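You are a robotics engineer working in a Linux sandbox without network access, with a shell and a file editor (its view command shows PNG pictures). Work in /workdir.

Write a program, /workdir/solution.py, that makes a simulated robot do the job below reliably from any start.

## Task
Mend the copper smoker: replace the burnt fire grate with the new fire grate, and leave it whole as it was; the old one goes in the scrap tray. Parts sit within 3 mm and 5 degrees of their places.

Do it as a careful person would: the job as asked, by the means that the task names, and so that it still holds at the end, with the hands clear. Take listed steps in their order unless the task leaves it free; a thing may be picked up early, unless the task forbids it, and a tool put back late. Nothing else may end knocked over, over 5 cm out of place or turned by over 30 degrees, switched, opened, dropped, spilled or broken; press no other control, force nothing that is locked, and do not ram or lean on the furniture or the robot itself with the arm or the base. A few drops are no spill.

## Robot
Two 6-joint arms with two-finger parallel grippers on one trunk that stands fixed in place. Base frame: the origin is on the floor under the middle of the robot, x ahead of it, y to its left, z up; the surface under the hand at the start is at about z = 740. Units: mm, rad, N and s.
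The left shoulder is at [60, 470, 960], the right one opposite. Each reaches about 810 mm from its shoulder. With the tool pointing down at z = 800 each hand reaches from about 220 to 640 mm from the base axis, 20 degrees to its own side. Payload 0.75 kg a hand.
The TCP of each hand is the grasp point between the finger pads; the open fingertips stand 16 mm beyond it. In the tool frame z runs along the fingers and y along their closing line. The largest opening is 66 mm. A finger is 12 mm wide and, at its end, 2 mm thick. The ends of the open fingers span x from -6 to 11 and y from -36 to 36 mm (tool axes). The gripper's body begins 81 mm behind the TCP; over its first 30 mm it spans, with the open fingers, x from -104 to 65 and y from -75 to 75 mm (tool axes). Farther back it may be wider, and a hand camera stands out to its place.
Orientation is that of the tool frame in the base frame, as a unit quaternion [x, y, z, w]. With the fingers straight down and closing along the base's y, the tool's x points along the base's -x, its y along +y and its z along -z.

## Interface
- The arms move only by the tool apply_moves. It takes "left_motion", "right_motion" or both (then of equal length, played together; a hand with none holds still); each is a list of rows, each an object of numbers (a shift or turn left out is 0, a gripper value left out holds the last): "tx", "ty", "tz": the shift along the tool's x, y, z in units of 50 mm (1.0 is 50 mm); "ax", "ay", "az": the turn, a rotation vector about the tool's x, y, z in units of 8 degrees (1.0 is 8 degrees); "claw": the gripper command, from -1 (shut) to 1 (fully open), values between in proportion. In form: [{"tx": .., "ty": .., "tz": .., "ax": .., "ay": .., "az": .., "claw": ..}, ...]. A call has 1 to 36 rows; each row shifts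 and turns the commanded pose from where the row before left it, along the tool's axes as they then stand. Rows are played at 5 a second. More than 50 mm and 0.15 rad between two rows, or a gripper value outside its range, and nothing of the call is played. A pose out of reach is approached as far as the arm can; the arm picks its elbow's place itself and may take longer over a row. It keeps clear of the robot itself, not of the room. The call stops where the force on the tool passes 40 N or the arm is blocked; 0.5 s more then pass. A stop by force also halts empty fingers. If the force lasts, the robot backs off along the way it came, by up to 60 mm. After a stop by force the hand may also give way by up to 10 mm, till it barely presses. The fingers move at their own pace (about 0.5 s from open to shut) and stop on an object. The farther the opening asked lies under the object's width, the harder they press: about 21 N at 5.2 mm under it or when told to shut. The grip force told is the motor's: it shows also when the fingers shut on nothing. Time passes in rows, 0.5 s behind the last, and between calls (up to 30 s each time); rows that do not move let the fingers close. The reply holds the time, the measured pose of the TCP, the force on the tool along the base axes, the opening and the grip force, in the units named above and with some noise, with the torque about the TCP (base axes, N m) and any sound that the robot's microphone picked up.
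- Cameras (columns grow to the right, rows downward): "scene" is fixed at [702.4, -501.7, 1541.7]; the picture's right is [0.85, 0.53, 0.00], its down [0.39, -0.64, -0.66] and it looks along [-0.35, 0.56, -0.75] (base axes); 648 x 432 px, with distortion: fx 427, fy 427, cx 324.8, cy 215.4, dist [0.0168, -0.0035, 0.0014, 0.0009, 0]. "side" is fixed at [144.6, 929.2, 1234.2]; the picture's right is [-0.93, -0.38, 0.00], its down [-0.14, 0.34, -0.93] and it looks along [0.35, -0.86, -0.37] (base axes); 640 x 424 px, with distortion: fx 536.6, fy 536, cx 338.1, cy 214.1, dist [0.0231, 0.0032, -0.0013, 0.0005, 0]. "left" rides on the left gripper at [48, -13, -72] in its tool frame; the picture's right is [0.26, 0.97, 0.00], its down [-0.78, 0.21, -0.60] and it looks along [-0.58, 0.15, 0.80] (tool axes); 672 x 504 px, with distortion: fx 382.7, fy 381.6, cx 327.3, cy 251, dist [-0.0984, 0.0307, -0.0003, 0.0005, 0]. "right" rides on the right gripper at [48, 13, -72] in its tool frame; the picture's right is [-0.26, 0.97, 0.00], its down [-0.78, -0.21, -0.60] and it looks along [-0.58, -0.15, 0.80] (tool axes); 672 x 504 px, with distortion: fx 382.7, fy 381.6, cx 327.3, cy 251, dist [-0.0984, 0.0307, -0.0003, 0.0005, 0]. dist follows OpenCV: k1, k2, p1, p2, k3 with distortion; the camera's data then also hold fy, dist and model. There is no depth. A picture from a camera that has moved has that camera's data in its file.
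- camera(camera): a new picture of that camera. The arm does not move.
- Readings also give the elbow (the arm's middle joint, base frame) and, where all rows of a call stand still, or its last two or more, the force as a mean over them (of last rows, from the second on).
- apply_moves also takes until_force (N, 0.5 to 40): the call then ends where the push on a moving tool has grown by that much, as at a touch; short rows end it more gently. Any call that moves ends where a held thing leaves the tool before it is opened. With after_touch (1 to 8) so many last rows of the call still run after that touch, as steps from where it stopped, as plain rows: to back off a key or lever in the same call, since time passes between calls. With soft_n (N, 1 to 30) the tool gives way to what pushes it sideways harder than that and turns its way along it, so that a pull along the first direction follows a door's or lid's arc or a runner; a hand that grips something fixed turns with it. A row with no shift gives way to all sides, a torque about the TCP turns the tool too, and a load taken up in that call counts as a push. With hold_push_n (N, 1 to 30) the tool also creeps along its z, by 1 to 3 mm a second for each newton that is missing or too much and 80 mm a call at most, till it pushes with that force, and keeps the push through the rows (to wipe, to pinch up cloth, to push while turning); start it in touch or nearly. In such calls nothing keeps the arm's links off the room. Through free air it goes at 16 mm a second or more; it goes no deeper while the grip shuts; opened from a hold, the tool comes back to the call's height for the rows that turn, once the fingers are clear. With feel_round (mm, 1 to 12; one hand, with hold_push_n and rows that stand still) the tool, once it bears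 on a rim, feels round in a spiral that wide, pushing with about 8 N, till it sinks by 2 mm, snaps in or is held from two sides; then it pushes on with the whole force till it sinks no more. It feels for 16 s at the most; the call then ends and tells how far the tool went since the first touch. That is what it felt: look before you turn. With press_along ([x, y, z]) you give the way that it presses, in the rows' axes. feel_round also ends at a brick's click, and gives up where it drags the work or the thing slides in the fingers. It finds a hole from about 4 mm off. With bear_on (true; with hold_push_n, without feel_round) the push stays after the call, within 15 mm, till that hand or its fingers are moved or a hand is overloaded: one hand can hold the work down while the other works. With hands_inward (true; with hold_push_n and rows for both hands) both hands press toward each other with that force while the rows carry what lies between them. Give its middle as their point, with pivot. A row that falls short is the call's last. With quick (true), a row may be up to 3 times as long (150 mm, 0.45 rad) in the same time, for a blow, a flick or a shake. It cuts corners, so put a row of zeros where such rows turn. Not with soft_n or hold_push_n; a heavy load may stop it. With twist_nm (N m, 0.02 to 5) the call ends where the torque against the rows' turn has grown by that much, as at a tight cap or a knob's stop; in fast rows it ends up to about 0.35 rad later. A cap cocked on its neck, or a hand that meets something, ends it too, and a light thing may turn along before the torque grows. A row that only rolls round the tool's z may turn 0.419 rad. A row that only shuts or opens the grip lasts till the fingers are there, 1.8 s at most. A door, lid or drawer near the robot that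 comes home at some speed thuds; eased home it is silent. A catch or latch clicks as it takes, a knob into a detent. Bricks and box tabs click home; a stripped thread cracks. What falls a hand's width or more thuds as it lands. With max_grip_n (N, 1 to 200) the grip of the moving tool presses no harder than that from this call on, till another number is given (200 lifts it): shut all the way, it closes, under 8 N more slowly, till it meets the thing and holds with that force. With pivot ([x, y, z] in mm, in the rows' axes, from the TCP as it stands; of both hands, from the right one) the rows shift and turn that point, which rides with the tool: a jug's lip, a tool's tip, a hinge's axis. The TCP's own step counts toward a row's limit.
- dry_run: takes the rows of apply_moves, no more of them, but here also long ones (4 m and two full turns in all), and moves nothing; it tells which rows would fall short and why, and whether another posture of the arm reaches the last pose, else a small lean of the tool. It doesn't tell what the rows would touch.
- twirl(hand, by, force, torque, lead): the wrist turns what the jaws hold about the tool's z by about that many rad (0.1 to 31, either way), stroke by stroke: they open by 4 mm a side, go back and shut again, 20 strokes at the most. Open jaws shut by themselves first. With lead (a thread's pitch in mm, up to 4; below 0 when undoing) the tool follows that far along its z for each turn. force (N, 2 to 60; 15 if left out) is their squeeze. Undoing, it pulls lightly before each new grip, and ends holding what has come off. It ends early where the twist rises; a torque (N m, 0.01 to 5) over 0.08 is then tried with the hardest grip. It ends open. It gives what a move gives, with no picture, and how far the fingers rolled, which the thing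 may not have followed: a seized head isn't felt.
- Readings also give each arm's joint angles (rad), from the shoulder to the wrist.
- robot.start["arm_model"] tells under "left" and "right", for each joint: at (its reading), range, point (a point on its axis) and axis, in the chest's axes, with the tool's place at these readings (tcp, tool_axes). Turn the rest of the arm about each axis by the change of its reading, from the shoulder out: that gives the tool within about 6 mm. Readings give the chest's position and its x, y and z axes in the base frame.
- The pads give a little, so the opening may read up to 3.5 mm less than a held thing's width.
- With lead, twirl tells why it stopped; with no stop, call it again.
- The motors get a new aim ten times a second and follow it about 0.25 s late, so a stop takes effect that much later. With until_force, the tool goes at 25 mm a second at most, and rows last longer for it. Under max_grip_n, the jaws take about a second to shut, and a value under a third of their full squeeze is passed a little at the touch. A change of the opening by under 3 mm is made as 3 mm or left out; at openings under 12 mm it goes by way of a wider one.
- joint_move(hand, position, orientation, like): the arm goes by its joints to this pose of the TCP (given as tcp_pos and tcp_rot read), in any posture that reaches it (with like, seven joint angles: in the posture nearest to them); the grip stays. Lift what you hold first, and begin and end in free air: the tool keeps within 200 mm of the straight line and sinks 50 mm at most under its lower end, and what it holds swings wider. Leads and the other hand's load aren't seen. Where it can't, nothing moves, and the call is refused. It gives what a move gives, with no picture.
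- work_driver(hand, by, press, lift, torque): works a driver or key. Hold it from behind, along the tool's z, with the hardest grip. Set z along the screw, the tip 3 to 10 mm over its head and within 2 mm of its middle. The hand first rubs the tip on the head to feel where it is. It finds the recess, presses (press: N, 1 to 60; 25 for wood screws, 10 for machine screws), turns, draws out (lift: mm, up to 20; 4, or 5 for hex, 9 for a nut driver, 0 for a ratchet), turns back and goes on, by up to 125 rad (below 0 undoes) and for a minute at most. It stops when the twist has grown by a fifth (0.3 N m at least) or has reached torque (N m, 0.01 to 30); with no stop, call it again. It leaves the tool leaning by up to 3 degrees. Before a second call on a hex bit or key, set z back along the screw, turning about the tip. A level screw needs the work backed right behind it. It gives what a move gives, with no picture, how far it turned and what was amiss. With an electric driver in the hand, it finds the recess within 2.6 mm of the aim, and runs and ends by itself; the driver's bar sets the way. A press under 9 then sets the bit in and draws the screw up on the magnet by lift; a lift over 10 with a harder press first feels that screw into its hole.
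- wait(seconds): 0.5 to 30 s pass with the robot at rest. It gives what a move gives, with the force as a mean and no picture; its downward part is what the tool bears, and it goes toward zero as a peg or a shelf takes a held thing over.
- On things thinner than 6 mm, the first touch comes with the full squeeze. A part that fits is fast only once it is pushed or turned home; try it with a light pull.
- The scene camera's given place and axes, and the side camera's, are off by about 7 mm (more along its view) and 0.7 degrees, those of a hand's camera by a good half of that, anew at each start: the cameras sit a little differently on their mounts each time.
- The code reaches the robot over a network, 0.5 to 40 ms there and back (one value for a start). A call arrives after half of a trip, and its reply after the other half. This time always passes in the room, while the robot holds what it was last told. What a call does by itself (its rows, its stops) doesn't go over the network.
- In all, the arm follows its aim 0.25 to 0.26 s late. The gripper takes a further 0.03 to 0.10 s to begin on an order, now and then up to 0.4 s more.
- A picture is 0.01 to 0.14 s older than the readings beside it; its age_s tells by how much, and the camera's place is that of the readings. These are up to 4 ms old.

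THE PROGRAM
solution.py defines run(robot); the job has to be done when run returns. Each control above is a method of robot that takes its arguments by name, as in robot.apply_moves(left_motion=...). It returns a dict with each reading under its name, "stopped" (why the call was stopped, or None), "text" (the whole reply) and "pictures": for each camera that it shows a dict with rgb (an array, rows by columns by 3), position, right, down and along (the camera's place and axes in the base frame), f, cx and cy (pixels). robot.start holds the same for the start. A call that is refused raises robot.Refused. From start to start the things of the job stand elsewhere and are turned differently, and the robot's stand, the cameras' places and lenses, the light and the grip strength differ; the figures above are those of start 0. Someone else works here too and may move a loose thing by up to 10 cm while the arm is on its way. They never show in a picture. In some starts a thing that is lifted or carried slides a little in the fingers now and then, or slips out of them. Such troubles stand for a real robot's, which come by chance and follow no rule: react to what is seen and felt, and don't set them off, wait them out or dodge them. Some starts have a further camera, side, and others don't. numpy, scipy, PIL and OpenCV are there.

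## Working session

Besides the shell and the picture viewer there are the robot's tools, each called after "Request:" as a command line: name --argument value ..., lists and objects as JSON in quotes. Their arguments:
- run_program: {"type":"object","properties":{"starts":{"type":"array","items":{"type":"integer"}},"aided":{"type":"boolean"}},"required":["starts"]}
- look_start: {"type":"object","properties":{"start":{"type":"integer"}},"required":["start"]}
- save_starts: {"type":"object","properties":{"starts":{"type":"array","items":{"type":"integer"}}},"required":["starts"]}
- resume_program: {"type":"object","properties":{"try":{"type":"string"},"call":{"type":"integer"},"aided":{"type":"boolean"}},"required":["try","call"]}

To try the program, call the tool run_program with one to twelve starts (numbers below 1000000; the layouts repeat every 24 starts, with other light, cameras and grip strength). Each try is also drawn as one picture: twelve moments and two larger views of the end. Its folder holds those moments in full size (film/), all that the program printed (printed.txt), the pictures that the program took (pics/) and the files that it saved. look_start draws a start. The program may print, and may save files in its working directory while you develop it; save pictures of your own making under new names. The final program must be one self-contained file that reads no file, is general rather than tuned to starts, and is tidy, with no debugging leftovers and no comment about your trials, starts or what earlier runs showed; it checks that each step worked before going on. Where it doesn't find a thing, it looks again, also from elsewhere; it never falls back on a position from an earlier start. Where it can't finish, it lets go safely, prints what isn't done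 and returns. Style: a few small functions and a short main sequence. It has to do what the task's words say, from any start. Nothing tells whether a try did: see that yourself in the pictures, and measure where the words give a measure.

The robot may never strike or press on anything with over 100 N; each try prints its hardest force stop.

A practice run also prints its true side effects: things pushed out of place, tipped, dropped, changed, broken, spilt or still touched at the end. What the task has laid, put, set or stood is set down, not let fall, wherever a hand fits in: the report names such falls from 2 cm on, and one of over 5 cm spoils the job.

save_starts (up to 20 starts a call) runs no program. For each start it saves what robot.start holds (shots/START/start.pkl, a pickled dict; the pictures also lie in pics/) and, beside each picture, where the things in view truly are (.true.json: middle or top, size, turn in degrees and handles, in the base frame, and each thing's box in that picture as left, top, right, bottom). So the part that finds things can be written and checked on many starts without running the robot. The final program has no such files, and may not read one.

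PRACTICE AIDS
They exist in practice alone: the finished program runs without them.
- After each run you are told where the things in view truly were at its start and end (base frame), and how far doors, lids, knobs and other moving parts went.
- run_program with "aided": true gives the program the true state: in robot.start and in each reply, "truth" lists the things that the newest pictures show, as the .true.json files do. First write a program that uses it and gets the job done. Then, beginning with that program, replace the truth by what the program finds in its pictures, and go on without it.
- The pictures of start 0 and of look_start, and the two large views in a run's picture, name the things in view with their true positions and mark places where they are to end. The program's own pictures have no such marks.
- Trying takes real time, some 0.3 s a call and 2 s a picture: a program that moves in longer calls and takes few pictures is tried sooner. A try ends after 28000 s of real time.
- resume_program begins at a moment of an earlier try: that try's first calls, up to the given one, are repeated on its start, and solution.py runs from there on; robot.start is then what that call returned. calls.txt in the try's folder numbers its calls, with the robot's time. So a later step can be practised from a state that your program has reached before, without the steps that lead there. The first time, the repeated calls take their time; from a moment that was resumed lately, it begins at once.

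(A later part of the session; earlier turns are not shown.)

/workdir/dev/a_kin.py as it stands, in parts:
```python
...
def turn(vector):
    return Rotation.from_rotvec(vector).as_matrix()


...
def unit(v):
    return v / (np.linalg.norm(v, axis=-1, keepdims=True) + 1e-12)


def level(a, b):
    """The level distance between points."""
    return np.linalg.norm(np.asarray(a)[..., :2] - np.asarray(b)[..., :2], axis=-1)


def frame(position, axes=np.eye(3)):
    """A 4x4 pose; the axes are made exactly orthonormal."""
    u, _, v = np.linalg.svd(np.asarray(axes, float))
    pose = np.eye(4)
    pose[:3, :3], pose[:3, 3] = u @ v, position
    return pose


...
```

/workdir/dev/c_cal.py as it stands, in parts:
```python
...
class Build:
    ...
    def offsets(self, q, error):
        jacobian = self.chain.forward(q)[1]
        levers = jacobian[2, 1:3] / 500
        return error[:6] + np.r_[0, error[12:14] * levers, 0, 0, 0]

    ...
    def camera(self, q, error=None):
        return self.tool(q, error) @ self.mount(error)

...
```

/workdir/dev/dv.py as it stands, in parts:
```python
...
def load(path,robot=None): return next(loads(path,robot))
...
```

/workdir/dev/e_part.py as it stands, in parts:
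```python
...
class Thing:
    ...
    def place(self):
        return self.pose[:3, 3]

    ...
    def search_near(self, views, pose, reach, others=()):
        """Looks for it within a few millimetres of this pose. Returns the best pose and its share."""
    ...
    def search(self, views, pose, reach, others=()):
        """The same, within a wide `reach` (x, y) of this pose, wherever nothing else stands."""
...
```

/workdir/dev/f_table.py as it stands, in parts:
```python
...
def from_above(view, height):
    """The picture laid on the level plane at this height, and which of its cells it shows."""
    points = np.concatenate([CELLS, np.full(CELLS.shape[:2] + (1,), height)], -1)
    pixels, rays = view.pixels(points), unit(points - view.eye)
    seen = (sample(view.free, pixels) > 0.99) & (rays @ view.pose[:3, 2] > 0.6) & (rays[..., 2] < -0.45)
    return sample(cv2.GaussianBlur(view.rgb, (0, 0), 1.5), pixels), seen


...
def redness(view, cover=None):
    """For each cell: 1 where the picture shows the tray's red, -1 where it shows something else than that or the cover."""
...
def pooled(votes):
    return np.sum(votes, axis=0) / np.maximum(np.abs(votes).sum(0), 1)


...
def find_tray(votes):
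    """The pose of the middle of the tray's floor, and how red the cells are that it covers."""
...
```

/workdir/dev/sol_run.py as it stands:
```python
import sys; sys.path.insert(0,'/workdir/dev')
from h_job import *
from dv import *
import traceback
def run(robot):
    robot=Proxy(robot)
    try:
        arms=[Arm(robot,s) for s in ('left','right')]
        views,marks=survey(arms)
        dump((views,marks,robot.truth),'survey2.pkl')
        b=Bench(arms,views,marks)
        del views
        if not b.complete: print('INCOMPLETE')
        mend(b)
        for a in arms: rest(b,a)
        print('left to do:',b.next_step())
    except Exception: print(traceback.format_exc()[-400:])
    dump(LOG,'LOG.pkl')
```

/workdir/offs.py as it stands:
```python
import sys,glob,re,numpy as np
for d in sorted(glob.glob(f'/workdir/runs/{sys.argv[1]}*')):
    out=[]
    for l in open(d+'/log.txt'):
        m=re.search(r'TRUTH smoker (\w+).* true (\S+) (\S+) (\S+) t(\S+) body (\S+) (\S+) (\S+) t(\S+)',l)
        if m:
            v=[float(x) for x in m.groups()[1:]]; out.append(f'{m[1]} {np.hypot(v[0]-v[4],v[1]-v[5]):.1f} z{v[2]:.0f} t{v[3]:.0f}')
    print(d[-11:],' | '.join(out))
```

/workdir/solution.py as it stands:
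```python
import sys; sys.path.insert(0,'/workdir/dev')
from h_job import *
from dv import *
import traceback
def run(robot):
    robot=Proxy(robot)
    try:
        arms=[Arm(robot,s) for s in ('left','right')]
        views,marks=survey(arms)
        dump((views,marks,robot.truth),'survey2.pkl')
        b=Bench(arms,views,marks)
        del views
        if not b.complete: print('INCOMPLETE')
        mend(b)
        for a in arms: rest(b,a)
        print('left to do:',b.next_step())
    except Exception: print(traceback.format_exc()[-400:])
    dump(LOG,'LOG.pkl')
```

View /workdir/runs/033_start52/film.png

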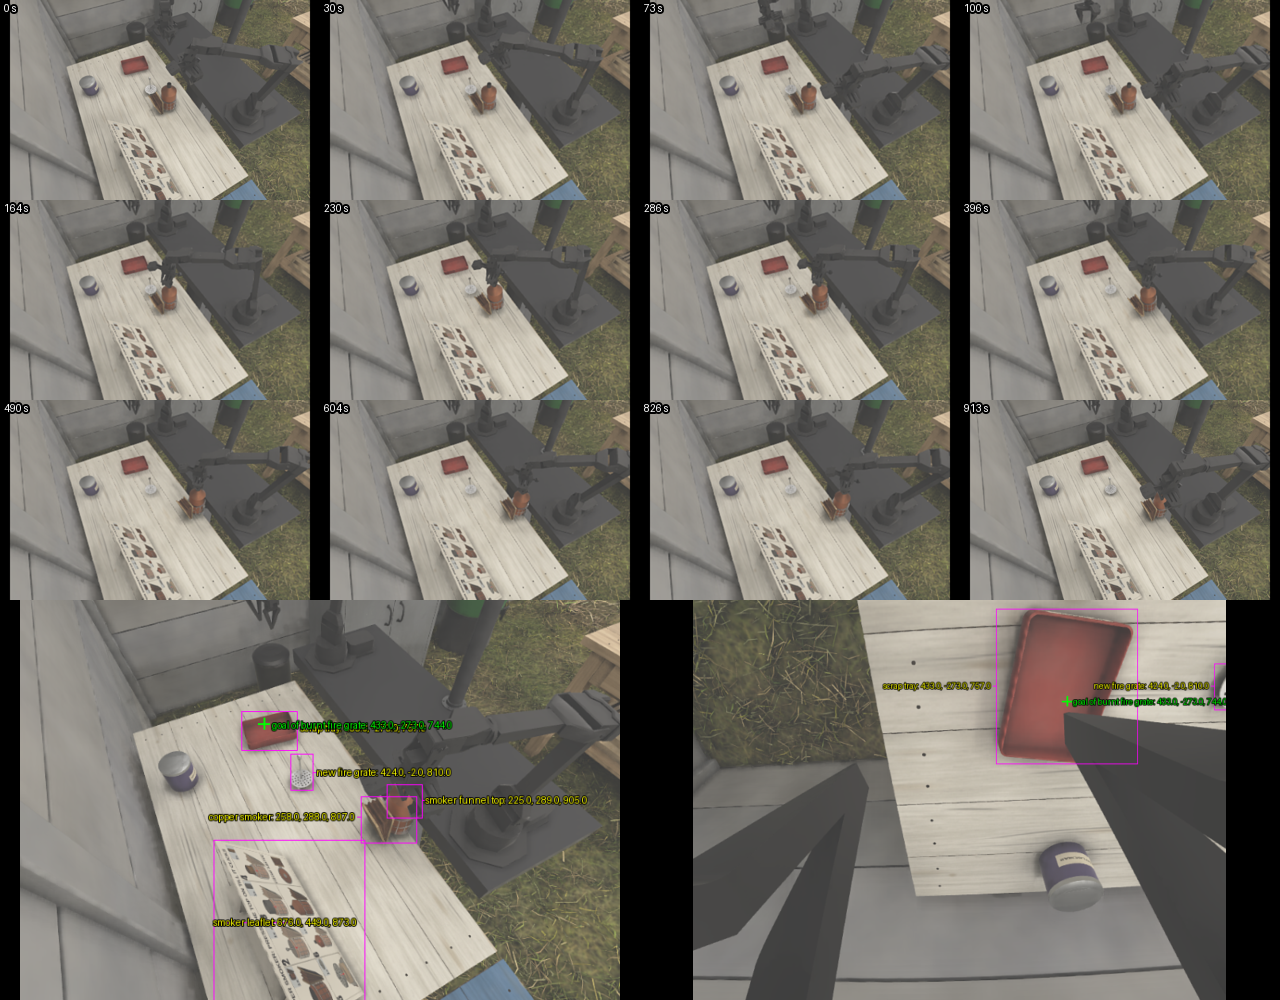

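```bash
cd /workdir; cat > /tmp/a.py <<'E'
import glob,re
for d in sorted(glob.glob('runs/0[23]*_start*'),key=lambda d:(int(d.split('start')[1])%24,d)):
    try: L=open(d+'/log.txt').read().split('\n')
    except: continue
    g=[i for i,l in enumerate(L) if l.startswith('grip fun')]
    if not g or g[0]>12: continue
    P=[]
    for l in L[g[0]+1:]:
        if not l.startswith('pull'): break
        P.append(l)
    f=lambda l:re.search(r'F\((.*?)\)',l)[1]
    dd=lambda l:re.search(r'd\((.*?)\)',l)[1]
    print(int(d.split('start')[1])%24,d[5:],'grip',dd(L[g[0]]),'|',f(L[g[0]]),'| pulls',len(P),[(dd(l).split()[2],f(l).split()[2]) for l in P[-2:]],'pop' in (P or [L[g[0]]])[-1])
E
python3 /tmp/a.py
```

```text
0 024_start24 grip -0.6 -1.4 0.2 | -6.2 5.8 -0.5 | pulls 2 [('0.2', '-5.8'), ('2.0', '-6.5')] True
0 033_start48 grip 0.2 0.1 0.5 | -0.1 1.4 -0.4 | pulls 0 [] True
1 033_start49 grip -0.2 0.1 0.0 | 10.1 -5.6 -0.2 | pulls 15 [('1.5', '11.0'), ('4.5', '-5.3')] True
2 033_start50 grip 0.1 -0.3 0.1 | 3.2 -3.8 0.2 | pulls 5 [('0.2', '0.0'), ('1.1', '0.2')] True
3 024_start27 grip -0.1 -0.3 0.1 | -4.7 4.7 0.4 | pulls 7 [('1.5', '-8.4'), ('1.2', '12.6')] True
3 033_start51 grip 0.3 0.3 0.5 | 1.1 -0.8 -1.7 | pulls 3 [('0.8', '-4.4'), ('1.7', '1.0')] True
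4 020_start28 grip -0.3 0.0 0.0 | 6.4 -6.7 -0.1 | pulls 0 [] False
4 024_start28 grip 0.3 0.1 -0.3 | 1.7 -1.7 7.3 | pulls 2 [('-0.1', '-8.2'), ('-0.1', '-4.9')] True
4 033_start52 grip -0.0 -0.1 -0.4 | -3.1 1.4 5.4 | pulls 23 [('20.0', '-8.6'), ('8.3', '13.0')] False
5 024_start29 grip 0.5 0.5 -0.3 | -1.1 3.3 5.4 | pulls 3 [('-0.0', '-6.7'), ('1.3', '-6.2')] True
5 033_start53 grip -0.7 0.7 0.7 | -3.1 4.2 -4.9 | pulls 2 [('0.2', '-1.6'), ('1.3', '0.4')] True
6 024_start30 grip 0.9 -0.6 1.9 | 1.6 0.3 -0.6 | pulls 14 [('3.7', '-3.6'), ('-0.8', '7.2')] False
6 033_start54 grip 0.7 -1.0 0.2 | -1.2 0.7 -3.5 | pulls 2 [('0.3', '-3.8'), ('2.7', '-5.8')] True
7 024_start31 grip 0.1 1.0 -1.1 | -2.1 0.7 3.4 | pulls 2 [('0.7', '-4.5'), ('1.7', '-5.0')] True
7 033_start55 grip 0.8 -0.6 1.9 | 1.0 -1.4 -0.1 | pulls 0 [] True
16 029_start40 grip -1.1 0.3 0.2 | -0.3 0.4 2.5 | pulls 2 [('0.7', '-10.9'), ('2.3', '-6.9')] True
17 029_start41 grip -1.4 0.4 -0.9 | -5.0 5.7 -1.2 | pulls 2 [('-0.2', '-6.7'), ('-0.0', '-5.0')] True
18 029_start42 grip 0.1 0.3 -0.3 | 9.7 -6.8 4.1 | pulls 8 [('1.0', '16.2'), ('3.3', '-3.7')] True
19 029_start43 grip 0.6 0.5 -0.2 | 0.7 1.1 6.7 | pulls 1 [('1.5', '-4.1')] True
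20 029_start44 grip 0.4 0.4 -0.1 | 2.8 -3.8 4.8 | pulls 1 [('1.9', '0.4')] True
21 029_start45 grip -0.3 -0.4 0.1 | 2.5 -2.4 -3.0 | pulls 2 [('0.1', '-2.1'), ('1.3', '-0.9')] True
22 029_start46 grip -0.4 0.3 0.2 | 4.6 -6.3 -0.5 | pulls 1 [('1.4', '0.4')] True
23 029_start47 grip 0.5 0.2 0.4 | 3.3 -5.3 -0.4 | pulls 2 [('0.3', '-5.2'), ('2.0', '0.3')] True
```

```bash
cd /workdir; grep -n "pop" runs/033_start48/calls.txt runs/033_start55/calls.txt | head -3 | cut -c1-200; sed -n 58,62p runs/033_start52/calls.txt | cut -c1-200; ls runs/ | tr '\n' ' ' | tail -c 400; cat runs/028*/solution.py | head -60
```

```text
58 146.4 s apply_moves
59 148.8 s apply_moves
60 150.3 s apply_moves
61 151.5 s apply_moves
62 152.6 s apply_moves
t28 020_start28 021_start28 022_start28 023_start28 024_start24 024_start27 024_start28 024_start29 024_start30 024_start31 025_start24 026_start31 027_start31 028_start30 029_start40 029_start41 029_start42 029_start43 029_start44 029_start45 029_start46 029_start47 030_start45 031_start45 032_start45 033_start48 033_start49 033_start50 033_start51 033_start52 033_start53 033_start54 033_start55 def run(robot):
    r=robot.start
    def tr(r): return [(t['name'][:6],t['centre'],t['tilt'],t['yaw']) for t in r.get('truth') or [] if 'smoker' in t['name'] and 'leaf' not in t['name']]
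    def mv(tag,rows,**k):
        r=robot.apply_moves(left_motion=rows,**k)
        print(tag,r['left_gripper_width'],r['left_tcp_pos'],r['left_ft_force'],r['left_ft_torque'],r['stopped'],r.get('heard'),tr(robot.camera(camera='scene')))
        return r.get('heard')
    print(r['left_gripper_width'],r['left_tcp_pos'])
    if mv('pull',[{'tz':-2/50}]*2): return
    for a in (1,-1,-1,1):
        if mv('rock y',[{'ay':a*.25}]*2): return
    for a in (1,-1,-1,1):
        if mv('rock x',[{'ax':a*.25}]*2): return
    for a in (1,-1,-1,1):
        if mv('twist',[{'az':a*1}]*2): return
    if mv('jerk',[{'tz':-1},{'tz':1},{}],quick=True): return
```

```bash
cd /workdir; cat > solution.py <<'E'
import numpy as np
def run(robot):
    def tr(r): return [(t['name'][:3],t['centre'],t['tilt']) for t in r.get('truth') or [] if 'smoker' in t['name'] and 'leaf' not in t['name']]
    def mv(tag,rows,pic=False,**k):
        r=robot.apply_moves(left_motion=rows,**k)
        print(tag,r['left_gripper_width'],r['left_tcp_pos'],r['left_ft_force'],r['stopped'],r.get('heard'),tr(robot.camera(camera='scene')) if pic or r.get('heard') else '')
        return r.get('heard')
    print(robot.start['left_tcp_pos'],robot.start['left_gripper_width'])
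    for k in range(3):
        if mv('shut',[{'claw':-1},{},{},{}],max_grip_n=200): return
        if mv('open',[{'claw':1 if k else .4},{},{},{}]): return
    if mv('shut',[{'claw':-1},{},{},{}],True): return
    for up in (20,30,45):
        if mv(f'jerk{up}',[{'tz':-up/50},{},{'tz':up/50},{}],True,quick=True): return
E
```

```text
(no output)
```

Request:
resume_program --try "033_start52" --call 59 --aided true

```text
start 52: the program ran to its end; ended at 163 s after 12 calls; force stops 0; side effects: cs funnel is still touched; picture: runs/034_start52/film.png
truly, at the start (base frame, mm): copper smoker middle [406.0, 158.0, 807.0], turned 0.0 degrees; new fire grate middle [424.0, -2.0, 810.0], turned 3.0 degrees; spark screen middle [373.0, 158.0, 898.0], turned 0.0 degrees; smoker funnel top middle [373.0, 158.0, 905.0], turned 0.0 degrees; scrap tray top [433.0, -273.0, 744.0], turned -98.0 degrees; scrap tray middle [433.0, -273.0, 757.0], turned -98.0 degrees
truly, at the end (base frame, mm): copper smoker middle [390.0, 170.0, 807.0], turned 2.0 degrees; new fire grate middle [424.0, -2.0, 810.0], turned 3.0 degrees; spark screen middle [358.0, 169.0, 898.0], turned 6.0 degrees; smoker funnel top middle [368.0, 161.0, 911.0], turned 2.0 degrees; scrap tray top [433.0, -273.0, 744.0], turned -98.0 degrees; scrap tray middle [433.0, -273.0, 757.0], turned -98.0 degrees; smoker leaflet middle [676.0, 449.0, 873.0], turned -86.0 degrees
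[380.0, 161.4, 957.8] 45.9
shut 23.8 [379.6, 161.2, 957.4] [-2.2, 1.6, 5.1] None None 
open 45.9 [379.7, 161.4, 956.5] [-2.0, 1.9, 2.6] None None 
shut 23.8 [379.5, 161.1, 956.4] [-4.9, 2.0, 2.0] None None 
open 66.0 [379.8, 161.3, 956.0] [-3.7, 2.0, 0.9] None None 
shut 23.8 [379.5, 161.1, 956.0] [-3.3, 1.9, 2.4] None None 
open 66.0 [379.9, 161.4, 956.0] [-4.3, 4.8, -0.2] None None 
shut 23.8 [379.6, 161.3, 955.7] [-3.2, 1.7, 2.0] None None [('cop', [406.0, 159.0, 808.0], 0), ('smo', [373.0, 159.0, 905.0], 0)]
jerk20 23.8 [378.5, 162.8, 963.5] [0.1, -2.1, 18.0] None None [('cop', [392.0, 169.0, 813.0], 7), ('smo', [368.0, 163.0, 913.0], 7)]
jerk30 24.1 [381.0, 160.4, 961.0] [4.4, -4.7, 11.1] None pop [('cop', [390.0, 170.0, 807.0], 0), ('smo', [368.0, 161.0, 911.0], 11)]
```

```bash
cd /workdir; cat > solution.py <<'E'
import numpy as np
from scipy.spatial.transform import Rotation as R
def run(robot):
    def tr(r): return [(t['name'][:3],t['centre'],t['tilt']) for t in r.get('truth') or [] if 'smoker' in t['name'] and 'leaf' not in t['name']]
    def mv(tag,rows,pic=False,**k):
        r=robot.apply_moves(left_motion=rows,**k)
        print(tag,r['left_gripper_width'],r['left_tcp_pos'],r['left_ft_force'],r['stopped'],r.get('heard'),tr(robot.camera(camera='scene')) if pic or r.get('heard') else '')
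        return r.get('heard')
    y=R.from_quat(robot.start['left_tcp_rot']).as_matrix()[:,1]; a=np.degrees(np.arctan2(y[1],y[0])); print(a)
    mv('turn',[{'az':a/8/8}]*8+[{}],pivot=[4,0,8])
    if mv('shut',[{'claw':-1},{},{},{}],max_grip_n=200): return
    for k in range(10):
        if mv('up',[{'tz':-4/50},{}],k%2): return
E
```

```text
(no output)
```

Request:
resume_program --try "033_start52" --call 59 --aided true

```text
start 52: the program ran to its end; ended at 162 s after 17 calls; force stops 0; side effects: cs funnel is still touched; picture: runs/035_start52/film.png
truly, at the start (base frame, mm): copper smoker middle [406.0, 158.0, 807.0], turned 0.0 degrees; new fire grate middle [424.0, -2.0, 810.0], turned 3.0 degrees; spark screen middle [373.0, 158.0, 898.0], turned 0.0 degrees; smoker funnel top middle [373.0, 158.0, 905.0], turned 0.0 degrees; scrap tray top [433.0, -273.0, 744.0], turned -98.0 degrees; scrap tray middle [433.0, -273.0, 757.0], turned -98.0 degrees
truly, at the end (base frame, mm): copper smoker middle [401.0, 158.0, 833.0], turned 0.0 degrees; new fire grate middle [424.0, -2.0, 810.0], turned 3.0 degrees; fuel cartridge middle [368.0, 158.0, 855.0], turned 0.0 degrees; spark screen middle [370.0, 157.0, 924.0], turned 0.0 degrees; smoker funnel top middle [370.0, 157.0, 932.0], turned 0.0 degrees; scrap tray top [433.0, -273.0, 744.0], turned -98.0 degrees; scrap tray middle [433.0, -273.0, 757.0], turned -98.0 degrees; smoker leaflet middle [676.0, 449.0, 873.0], turned -86.0 degrees
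44.61218844710553
turn 45.9 [378.7, 162.4, 954.3] [3.6, -3.3, 3.6] None None 
shut 24.8 [378.2, 162.3, 954.3] [-5.0, 4.2, -0.1] None None 
up 24.8 [377.6, 163.1, 954.5] [-0.8, 0.2, -2.1] None None 
up 24.8 [376.8, 163.6, 954.6] [-6.8, 6.9, -9.0] None None [('cop', [405.0, 159.0, 808.0], 1), ('smo', [372.0, 159.0, 906.0], 1)]
up 24.8 [375.7, 164.0, 957.1] [-8.0, 8.9, -10.9] None None 
up 24.8 [375.5, 164.1, 959.4] [-7.4, 7.0, -12.0] None None [('cop', [401.0, 160.0, 812.0], 1), ('smo', [370.0, 160.0, 910.0], 1)]
up 24.8 [376.2, 163.3, 963.3] [-7.5, 9.3, -12.0] None None 
up 24.8 [376.2, 162.9, 966.1] [-7.5, 7.6, -11.9] None None [('cop', [401.0, 160.0, 819.0], 2), ('smo', [370.0, 159.0, 917.0], 2)]
up 24.8 [376.2, 162.5, 969.8] [-7.3, 7.2, -13.4] None None 
up 24.8 [376.5, 161.9, 973.3] [-6.9, 7.4, -11.3] None None [('cop', [401.0, 159.0, 826.0], 2), ('smo', [371.0, 158.0, 924.0], 2)]
up 24.8 [376.8, 161.2, 977.1] [-7.3, 6.8, -11.8] None None 
up 24.8 [376.3, 160.9, 980.6] [-5.5, 7.0, -12.3] None None [('cop', [401.0, 158.0, 833.0], 2), ('smo', [370.0, 157.0, 932.0], 2)]
```

```bash
cd /workdir; python3 - <<'E'
s=open('solution.py').read()
s=s[:s.index("    for k in range(10)")]+'''    if mv('up',[{'tz':-4/50}]*2+[{}]): return
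    for up in (20,30,45,60,90,130):
        if mv(f'jerk{up}',[{'tz':-up/50},{},{}],True,quick=True): return
        if mv('down',[{'tz':up/50/10}]*10+[{}],True): return
'''
open('solution.py','w').write(s)
E
```

```text
(no output)
```

Request:
resume_program --try "033_start52" --call 59 --aided true

```text
start 52: the program ran to its end; ended at 159 s after 9 calls; force stops 0; side effects: cs funnel is still touched; picture: runs/036_start52/film.png
truly, at the start (base frame, mm): copper smoker middle [406.0, 158.0, 807.0], turned 0.0 degrees; new fire grate middle [424.0, -2.0, 810.0], turned 3.0 degrees; spark screen middle [373.0, 158.0, 898.0], turned 0.0 degrees; smoker funnel top middle [373.0, 158.0, 905.0], turned 0.0 degrees; scrap tray top [433.0, -273.0, 744.0], turned -98.0 degrees; scrap tray middle [433.0, -273.0, 757.0], turned -98.0 degrees
truly, at the end (base frame, mm): copper smoker middle [399.0, 158.0, 807.0], turned 0.0 degrees; new fire grate middle [424.0, -2.0, 810.0], turned 3.0 degrees; steel fire liner middle [364.0, 157.0, 820.0], turned 0.0 degrees; fuel cartridge middle [365.0, 158.0, 829.0], turned 0.0 degrees; spark screen middle [365.0, 158.0, 898.0], turned 0.0 degrees; smoker funnel top middle [371.0, 156.0, 930.0], turned 0.0 degrees; scrap tray top [433.0, -273.0, 744.0], turned -98.0 degrees; scrap tray middle [433.0, -273.0, 757.0], turned -98.0 degrees; smoker leaflet middle [676.0, 449.0, 873.0], turned -86.0 degrees
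44.61218844710553
turn 45.9 [378.7, 162.4, 954.3] [3.6, -3.3, 3.6] None None 
shut 24.8 [378.2, 162.3, 954.3] [-5.0, 4.2, -0.1] None None 
up 24.8 [377.0, 163.6, 954.8] [-6.5, 5.9, -9.2] None None 
jerk20 24.8 [376.0, 163.1, 969.4] [-6.9, 6.9, -12.8] None None [('cop', [400.0, 160.0, 822.0], 2), ('smo', [370.0, 159.0, 920.0], 2)]
down 24.8 [376.9, 162.2, 958.1] [2.1, -1.0, -3.6] None None [('cop', [401.0, 158.0, 810.0], 2), ('smo', [371.0, 158.0, 909.0], 2)]
jerk30 24.8 [377.2, 160.2, 978.9] [-2.4, 2.8, -5.6] None pop [('cop', [399.0, 158.0, 807.0], 0), ('smo', [371.0, 156.0, 930.0], 3)]
```

```bash
cd /workdir; grep -n "snap" runs/033_start48/log.txt | head -2 | cut -c1-120; python3 - <<'E'
s=open('solution.py').read()
s=s.replace("print(a)","a+=14; print(a)").replace("    mv('turn'","    mv('open',[{'claw':.4},{},{},{'tz':-4/50},{}])\n    mv('turn'")
s=s.replace("        if mv('down',[{'tz':up/50/10}]*10+[{}],True)","        if mv('down',[{'tz':(up+8)/50/10}]*10+[{},{'tz':-8/50},{}])").replace("(20,30,45,60,90,130)","(30,45,60,90,130)")
open('solution.py','w').write(s)
E
```

```text
208:press4.0 fun @412.1 141.1 848.8 d(-1.0 0.0 108.8) t(0.3 0.0) 24.40 F(-4.4 4.1 11.1) n405 snap
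211:TRUTH smoker fun F(10.2 -9.5 3.2) n410 snap true 417.0 139.0 848.0 t0 body 416.5 139.1 740.0 t0 me 413.0 140.3 848.3
```

Request:
resume_program --try "033_start48" --call 406 --aided true

```text
start 48: the program ran to its end; ended at 777 s after 19 calls; force stops 1, the hardest at 40 N; side effects: cs funnel is still touched; picture: runs/037_start48/film.png
truly, at the start (base frame, mm): copper smoker middle [449.0, 131.0, 807.0], turned -14.0 degrees; new fire grate middle [640.0, 37.0, 810.0], turned -177.0 degrees; smoker funnel top middle [417.0, 139.0, 905.0], turned -14.0 degrees; scrap tray top [436.0, -190.0, 744.0], turned -81.0 degrees; smoker leaflet middle [669.0, 363.0, 873.0], turned -88.0 degrees; scrap tray middle [436.0, -190.0, 757.0], turned -81.0 degrees
truly, at the end (base frame, mm): copper smoker middle [429.0, 140.0, 833.0], turned -15.0 degrees; new fire grate middle [399.0, 148.0, 845.0], turned -158.0 degrees; smoker funnel top middle [411.0, 139.0, 934.0], turned -15.0 degrees; burnt fire grate middle [436.0, -189.0, 814.0], turned -56.0 degrees; scrap tray top [436.0, -190.0, 744.0], turned -81.0 degrees; smoker leaflet middle [669.0, 363.0, 873.0], turned -88.0 degrees; scrap tray middle [436.0, -190.0, 757.0], turned -81.0 degrees
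57.700551942193535
open 46.5 [417.2, 132.2, 953.9] [-8.7, 8.2, -4.2] None None 
turn 46.5 [415.3, 130.9, 953.3] [4.1, -3.8, 2.5] None None 
shut 24.9 [415.4, 130.9, 953.7] [1.2, -0.5, 0.6] None None 
up 24.6 [413.6, 133.0, 955.1] [-8.7, 8.6, -10.3] None None 
jerk30 24.6 [412.1, 132.7, 978.4] [-9.1, 9.8, -12.5] None None [('cop', [439.0, 135.0, 830.0], 3), ('smo', [411.0, 142.0, 930.0], 3)]
down 24.6 [412.4, 131.1, 956.3] [-6.6, 6.4, -7.5] None None 
jerk45 24.6 [410.7, 132.7, 992.5] [-8.0, 8.9, -13.5] None None [('cop', [437.0, 136.0, 844.0], 3), ('smo', [410.0, 142.0, 944.0], 3)]
down 24.6 [412.8, 130.6, 956.4] [-3.9, 4.0, -4.4] None None 
jerk60 24.6 [412.7, 130.4, 1012.7] [-12.5, 12.0, -14.1] None None [('cop', [439.0, 133.0, 864.0], 3), ('smo', [412.0, 139.0, 964.0], 3)]
down 24.6 [412.3, 130.5, 957.0] [-8.3, 8.8, -7.9] None None 
jerk90 24.6 [409.4, 132.1, 1045.6] [-13.2, 13.5, -15.7] None None [('cop', [434.0, 135.0, 896.0], 4), ('smo', [408.0, 141.0, 996.0], 4)]
down 24.6 [412.0, 130.6, 958.5] [-10.5, 8.5, -7.9] None None 
jerk130 24.6 [413.0, 129.3, 1087.4] [-14.5, 14.9, -18.5] None None [('cop', [437.0, 133.0, 938.0], 5), ('smo', [412.0, 139.0, 1038.0], 5)]
down 24.6 [416.1, 126.8, 982.3] [-12.9, 12.6, -12.5] stopped in row 6 (left hand): the force on the tool passed its limit at 40 N (the readings are from after the stop); the commanded pose is now the measured one None
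```

```bash
cd /workdir; cp dev/sol_run.py solution.py
cat > /tmp/a.py <<'E'
from t_fits import *
import glob
for d in sorted(glob.glob('/workdir/runs/033*')+glob.glob('/workdir/runs/029*')+glob.glob('/workdir/runs/024*')):
    views,marks,truth=load(d+'/survey2.pkl'); b=load(d+'/ck52.pkl')[2][0]
    t=[v for k,v in truth.items() if 'copper' in k][0]
    m=marks[marks[:,2]>TABLE+15]; r=level(m,b.body.place); m=m[(r>58)&(r<135)&(level(m,b.new.place)>55)]
    v=unit((m-b.body.place)[:,:2]).mean(0); e1=np.degrees(np.arctan2(v[1],v[0]))-t['yaw']
    r=level(CELLS,b.body.place); k=(r>60)&(r<100)&(b.bare==0)&(level(CELLS,b.new.place)>45); v=unit(CELLS[k]-b.body.place[:2]).mean(0); e2=np.degrees(np.arctan2(v[1],v[0]))-t['yaw']
    top=b.layers[-1]
    sh=[]
    if not b.complete:
        sh=[b.new.search_near(views[::2],b.new.pose,3)[1],top.search_near(views[::2],top.pose,3)[1],find_tray(pooled([redness(v) for v in views]))[1]]
    print(d[-11:],t['yaw'],len(m),'%.0f %.0f'%(e1,e2),b.complete,np.round(sh,2))
E
./py /tmp/a.py
```

```text
024_start24 -14.0 2 -0 2 True []
024_start27 -14.0 18 -0 -1 True []
024_start28 0.0 18 -2 -2 True []
024_start29 -51.0 28 5 2 True []
024_start30 -38.0 23 -5 5 True []
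024_start31 -8.0 8 -21 11 True []
029_start40 -16.0 18 -4 -2 True []
029_start41 -5.0 28 -7 -2 True []
029_start42 -26.0 7 -12 15 True []
029_start43 21.0 27 -9 -25 True []
029_start44 -39.0 12 -3 2 True []
029_start45 10.0 3 -21 -3 True []
029_start46 -75.0 18 57 5 True []
029_start47 5.0 26 5 -4 True []
033_start48 -14.0 13 -7 1 True []
033_start49 -37.0 12 -14 20 True []
033_start50 46.0 17 -15 -6 True []
033_start51 -14.0 17 3 1 True []
033_start52 0.0 16 -2 -2 False [ 0.71  0.62 -0.  ]
033_start53 -51.0 26 15 2 True []
033_start54 -38.0 26 1 5 True []
033_start55 -8.0 7 -22 12 True []
```

```bash
cd /workdir; cat > /tmp/a.py <<'E'
from t_fits import *
import glob
for d in sorted(glob.glob('/workdir/runs/033*')+glob.glob('/workdir/runs/029*')+glob.glob('/workdir/runs/024*')):
    views,marks,truth=load(d+'/survey2.pkl')
    t=truth['scrap tray']; tray=frame(t['centre'],turn(UP*np.radians(t['yaw'])))
    inside=(np.abs((CELLS - tray[:2, 3]) @ tray[:2, :2]) < [85, 55]).all(-1)
    out=d[-7:]
    for vs in (views[:12],views[12:]):
        C=[];G=[];T=[]
        for v in vs[::2]:
            c,seen=from_above(v,TABLE+25); C.append(c[seen&inside]); G.append(np.median(v.rgb[v.free<.5],axis=0)); T.append(np.median(c[seen],axis=0))
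        C=np.vstack(C).astype(float); g=np.mean(G,0); T=np.median(T,0)
        if len(C)<100: out+=' | -'; continue
        f=lambda C:'%.2f %.2f'%(np.median(C[:,0]/C[:,1]),np.median((C[:,1]-C[:,2])/(C[:,0]-C[:,1]+1e-6)))
        out+=f' | raw {f(C)} wb {f(C/g)} tab {T[0]/T[1]*g[1]/g[0]:.2f} {T[2]/T[1]*g[1]/g[2]:.2f}'
    print(out)
E
./py /tmp/a.py
```

```text
start24 | raw 1.59 0.05 wb 1.62 0.05 tab 1.03 0.97 | raw 1.58 0.02 wb 1.58 0.06 tab 1.03 0.96
start27 | raw 1.63 0.11 wb 1.59 0.06 tab 1.03 0.94 | raw 1.61 0.09 wb 1.61 0.07 tab 1.04 0.94
start28 | raw 1.67 0.12 wb 1.62 0.07 tab 1.01 0.94 | raw 1.62 0.12 wb 1.59 0.08 tab 1.02 0.94
start29 | raw 1.57 0.09 wb 1.48 0.05 tab 1.02 0.98 | raw 1.54 0.07 wb 1.52 0.04 tab 1.03 0.98
start30 | raw 1.49 0.00 wb 1.53 0.05 tab 1.00 0.99 | raw 1.47 0.03 wb 1.51 0.04 tab 0.99 0.99
start31 | raw 1.55 0.00 wb 1.59 0.06 tab 1.00 0.98 | raw 1.56 0.04 wb 1.57 0.04 tab 1.00 0.99
start40 | raw 1.78 0.12 wb 1.69 0.07 tab 1.02 0.95 | raw 1.73 0.12 wb 1.65 0.08 tab 1.02 0.94
start41 | raw 1.56 0.10 wb 1.52 0.07 tab 1.03 0.94 | raw 1.63 0.12 wb 1.52 0.08 tab 1.03 0.96
start42 | raw 1.61 -0.04 wb 1.57 0.07 tab 1.02 0.95 | raw 1.60 0.07 wb 1.57 0.06 tab 1.02 0.97
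start43 | raw 1.61 0.09 wb 1.60 0.06 tab 1.03 0.95 | raw 1.63 0.11 wb 1.57 0.07 tab 1.03 0.95
start44 | raw 1.71 0.09 wb 1.59 0.06 tab 1.03 0.94 | raw 1.64 0.08 wb 1.62 0.07 tab 1.04 0.94
start45 | raw 1.63 0.13 wb 1.54 0.06 tab 1.03 0.94 | raw 1.60 0.10 wb 1.55 0.08 tab 1.06 0.94
start46 | raw 1.54 0.06 wb 1.51 0.08 tab 1.04 0.95 | raw 1.55 0.14 wb 1.51 0.08 tab 1.04 0.94
start47 | raw 1.51 0.09 wb 1.49 0.06 tab 1.02 0.95 | raw 1.55 0.11 wb 1.55 0.06 tab 1.03 0.96
start48 | raw 1.56 -0.12 wb 1.60 0.06 tab 1.02 0.95 | raw 1.54 0.07 wb 1.56 0.07 tab 1.03 0.96
start49 | raw 1.66 0.11 wb 1.59 0.07 tab 1.03 0.94 | raw 1.61 0.12 wb 1.55 0.08 tab 1.03 0.94
start50 | raw 1.65 0.07 wb 1.63 0.06 tab 1.01 0.96 | raw 1.62 0.08 wb 1.60 0.07 tab 1.05 0.97
start51 | raw 1.66 0.11 wb 1.62 0.07 tab 1.03 0.96 | raw 1.43 -0.02 wb 1.66 0.08 tab 1.05 0.94
start52 | raw 1.55 0.05 wb 1.58 0.06 tab 1.02 0.94 | raw 1.61 0.22 wb 1.55 0.07 tab 1.02 0.95
start53 | raw 1.58 0.12 wb 1.55 0.06 tab 1.01 0.95 | raw 1.58 0.11 wb 1.55 0.07 tab 1.01 0.95
start54 | raw 1.66 0.02 wb 1.64 0.07 tab 1.02 0.96 | raw 1.66 0.06 wb 1.63 0.06 tab 1.02 0.97
start55 | raw 1.68 0.10 wb 1.60 0.06 tab 1.02 0.95 | raw 1.55 0.14 wb 1.56 0.07 tab 1.02 0.95
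```

```bash
cd /workdir; grep -n -B3 -A5 "MISHAP" runs/033_start53/log.txt | cut -c1-100; echo; awk '/^TRUTH smoker new/{c=1} /^TRUTH smoker lin/{print; c=0} c' runs/033_start50/log.txt | tail -16| cut -c1-125; echo;  awk '/^TRUTH smoker lin/{c=1} /^TRUTH smoker fue/{print; c=0} c' runs/033_start49/log.txt | tail -12| cut -c1-125
```

```text
141-PLAN left 0 [317. 147. 764.] fue
142-rec fue @300.6 560.3 743.1 d(-0.2 0.1 -0.1) t(0.1 0.0) 0.83
143-rec fue @302.6 560.0 738.3 d(1.9 -0.3 -4.8) t(-0.0 0.2) 0.42
144:MISHAP the fuel cartridge is no longer under the hand smo
145-CK 275 smo
146-PLAN left 0 [317. 147. 764.] fue
147-rec fue @300.8 560.1 743.5 d(0.2 -0.2 0.4) t(0.1 0.0) 0.85
148-rec fue @300.3 559.9 738.2 d(-0.5 -0.2 -5.3) t(0.0 -0.1) 0.41
149:MISHAP the fuel cartridge is no longer under the hand smo
150-CK 281 smo
151-PLAN left 0 [317. 147. 764.] fue
152-rec fue @300.6 560.6 743.3 d(-0.2 0.5 -0.2) t(0.1 -0.1) 0.85
153-rec fue @301.2 560.6 742.8 d(0.6 0.1 -0.6) t(0.0 0.1) 0.79
154-grip fue @300.0 560.3 742.3 d(-1.2 -0.3 -0.5) t(0.1 0.1) 54.80 F(3.3 1.0 7.4) n290 

rec smo @336.3 147.1 740.0 d(0.3 0.1 0.0) t(-0.0 -0.0) 1.00
low lin @335.8 148.2 854.7 d(-0.5 1.0 -0.3) t(-0.0 -0.1) 2.50 F(1.6 -1.7 3.2) n275 
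low lin @335.7 147.9 843.7 d(-0.6 0.8 -1.0) t(-0.0 -0.1) 2.50 F(1.1 -2.2 2.8) n276 
low lin @336.6 147.7 770.3 d(0.3 0.6 -0.7) t(0.0 -0.0) 2.50 F(1.5 -2.2 3.4) n277 
hold lin @337.1 147.3 770.3 d(0.4 -0.2 0.0) t(-0.2 0.2) 0.85 F(1.5 -2.2 3.4) n278 
rec smo @336.5 147.5 740.0 d(0.2 0.4 -0.0) t(-0.0 0.0) 1.00
low lin @336.4 149.1 764.5 d(-0.1 1.6 -0.5) t(-0.1 -0.1) 2.50 F(1.5 -1.8 2.3) n280 
hold lin @338.0 147.0 776.7 d(-0.3 0.1 0.0) t(-0.2 0.2) 0.88 F(2.5 -4.5 -4.4) n282 
rec smo @336.5 147.3 740.0 d(0.0 -0.2 -0.0) t(-0.0 -0.0) 1.00
low lin @335.4 148.6 764.0 d(-1.1 1.3 -1.0) t(0.1 -0.2) 2.50 F(0.8 -1.6 3.8) n286 
hold lin @336.6 148.1 775.1 d(0.3 0.3 0.0) t(-0.1 -0.3) 0.88 F(-0.4 0.4 -7.5) n288 
rec smo @336.2 147.3 740.0 d(-0.3 -0.0 -0.0) t(-0.0 0.0) 1.00
low lin @336.2 146.1 765.7 d(0.0 -1.2 0.7) t(0.0 0.2) 2.50 F(-5.6 7.5 -0.5) n290 
rec lin @335.1 145.2 765.2 d(-1.2 -0.9 -0.6) t(-0.0 -0.1) 0.61
 + smo @336.4 147.2 740.0 d(0.2 -0.1 0.0) t(-0.0 -0.0) 1.00
TRUTH smoker lin F(5.9 -8.8 -0.2) n295  true 332.0 141.0 764.0 t0 body 332.7 143.9 740.0 t0 me 335.1 145.2 765.2

low fue @433.4 299.0 879.7 d(-0.3 1.1 0.7) t(-0.1 -0.1) 52.90 F(1.9 0.6 1.1) n328 
low fue @432.2 297.4 867.1 d(-1.5 -0.5 -2.6) t(0.3 -0.1) 52.90 F(1.0 -0.9 4.0) n329 
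low fue @433.0 299.9 769.4 d(-0.7 2.0 -1.6) t(0.2 -0.3) 52.90 F(2.1 -1.9 3.9) n330 
hold fue @433.7 298.6 769.3 d(0.7 -1.3 -0.3) t(-0.0 0.3) 0.76 F(2.1 -1.9 3.9) n331 
rec smo @433.8 298.2 740.0 d(0.1 0.4 -0.0) t(-0.0 0.0) 0.97
low fue @433.5 299.6 765.2 d(-0.2 1.4 0.2) t(0.1 -0.1) 52.90 F(5.7 -2.3 1.0) n333 
hold fue @434.2 298.7 771.2 d(0.4 -0.5 -0.1) t(0.3 -0.1) 0.77 F(-0.2 -0.2 -5.6) n335 
rec smo @433.8 297.9 740.0 d(0.0 -0.3 0.0) t(-0.0 -0.0) 0.98
low fue @433.7 298.9 763.4 d(-0.0 0.9 -1.6) t(0.1 -0.2) 52.90 F(0.1 1.6 7.1) n337 
rec fue @432.4 300.3 764.7 d(-1.3 1.5 1.3) t(0.0 -0.0) 0.84
 + smo @433.5 298.2 740.0 d(-0.3 0.2 -0.0) t(-0.0 -0.0) 1.00
TRUTH smoker fue F(9.3 -5.7 -0.7) n342  true 433.0 303.0 764.0 t0 body 433.6 300.6 740.0 t0 me 432.4 300.3 764.7
```

```bash
cd /workdir; cat > offs.py <<'E'
import sys,glob,re,numpy as np
E={}
for d in sorted(glob.glob(f'/workdir/runs/{sys.argv[1]}*')):
    out=[]; body=None
    for l in open(d+'/log.txt'):
        m=re.search(r'^(rec| \+) smo @(\S+) (\S+).* (\S+)$',l)
        if m and float(m[4])>.25: body=np.array([float(m[2]),float(m[3])])
        m=re.search(r'TRUTH (?:smoker|askew) (\w+).* true (\S+) (\S+) (\S+) t(\S+) body (\S+) (\S+) (\S+) t(\S+) me (\S+) (\S+)',l)
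        if m:
            v=np.array([float(x) for x in m.groups()[1:]]); t=v[:2]-v[4:6]; me=v[8:10]-body
            out.append(f'{m[1]} {np.hypot(*t):.1f}/{np.hypot(*me):.1f}'+(f' z{v[2]:.0f} t{v[3]:.0f}' if v[3] or v[2] not in(744,764,884,848) else '')); E.setdefault(m[1],[]).append(me-t)
    print(d[-11:],' | '.join(out))
for k,v in E.items(): print(k,np.mean(v,0).round(2),np.std(v,0).round(2))
E
python3 offs.py 033
```

```text
033_start48 fue 461.2/461.4 z740 t0 | new 1.7/1.4 | lin 0.5/1.1 | fue 1.9/1.9 | spa 0.5/0.2 | fun 0.5/0.6
033_start49 new 0.7/0.6 | lin 1.6/1.5 | fue 2.5/2.4 | spa 0.6/0.6 | fun 0.8/0.8
033_start50 new 0.7/1.7 | lin 3.0/2.4 | fue 1.6/1.1 | spa 0.3/1.0 | fun 0.3/0.6
033_start51 new 1.9/1.5 | lin 0.5/0.5 | fue 2.0/2.5 | spa 0.5/0.5 | fun 0.5/0.7
033_start52 
033_start53 fue 414.6/414.1 z740 t0 | lin 520.0/520.4 z740 t0 | new 0.6/0.2 | lin 1.5/0.8 | fue 0.9/0.4 | spa 1.4/1.0 | fun 0.6/0.7
033_start54 fue 180.9/181.8 z740 t0 | new 0.7/1.0 | lin 0.6/0.1 | fue 0.7/1.2 | spa 1.5/0.7 | fun 0.1/0.6
033_start55 new 1.6/0.4 | lin 1.4/0.9 | fue 0.8/1.7 | spa 0.9/1.1 | fun 0.2/0.8
fue [-1.05  0.12] [1.25 0.44]
new [-0.63  0.33] [0.55 0.4 ]
lin [-0.39  0.27] [0.34 0.46]
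spa [-0.33  0.09] [0.28 0.43]
fun [ 0.53 -0.27] [0.48 0.3 ]
```

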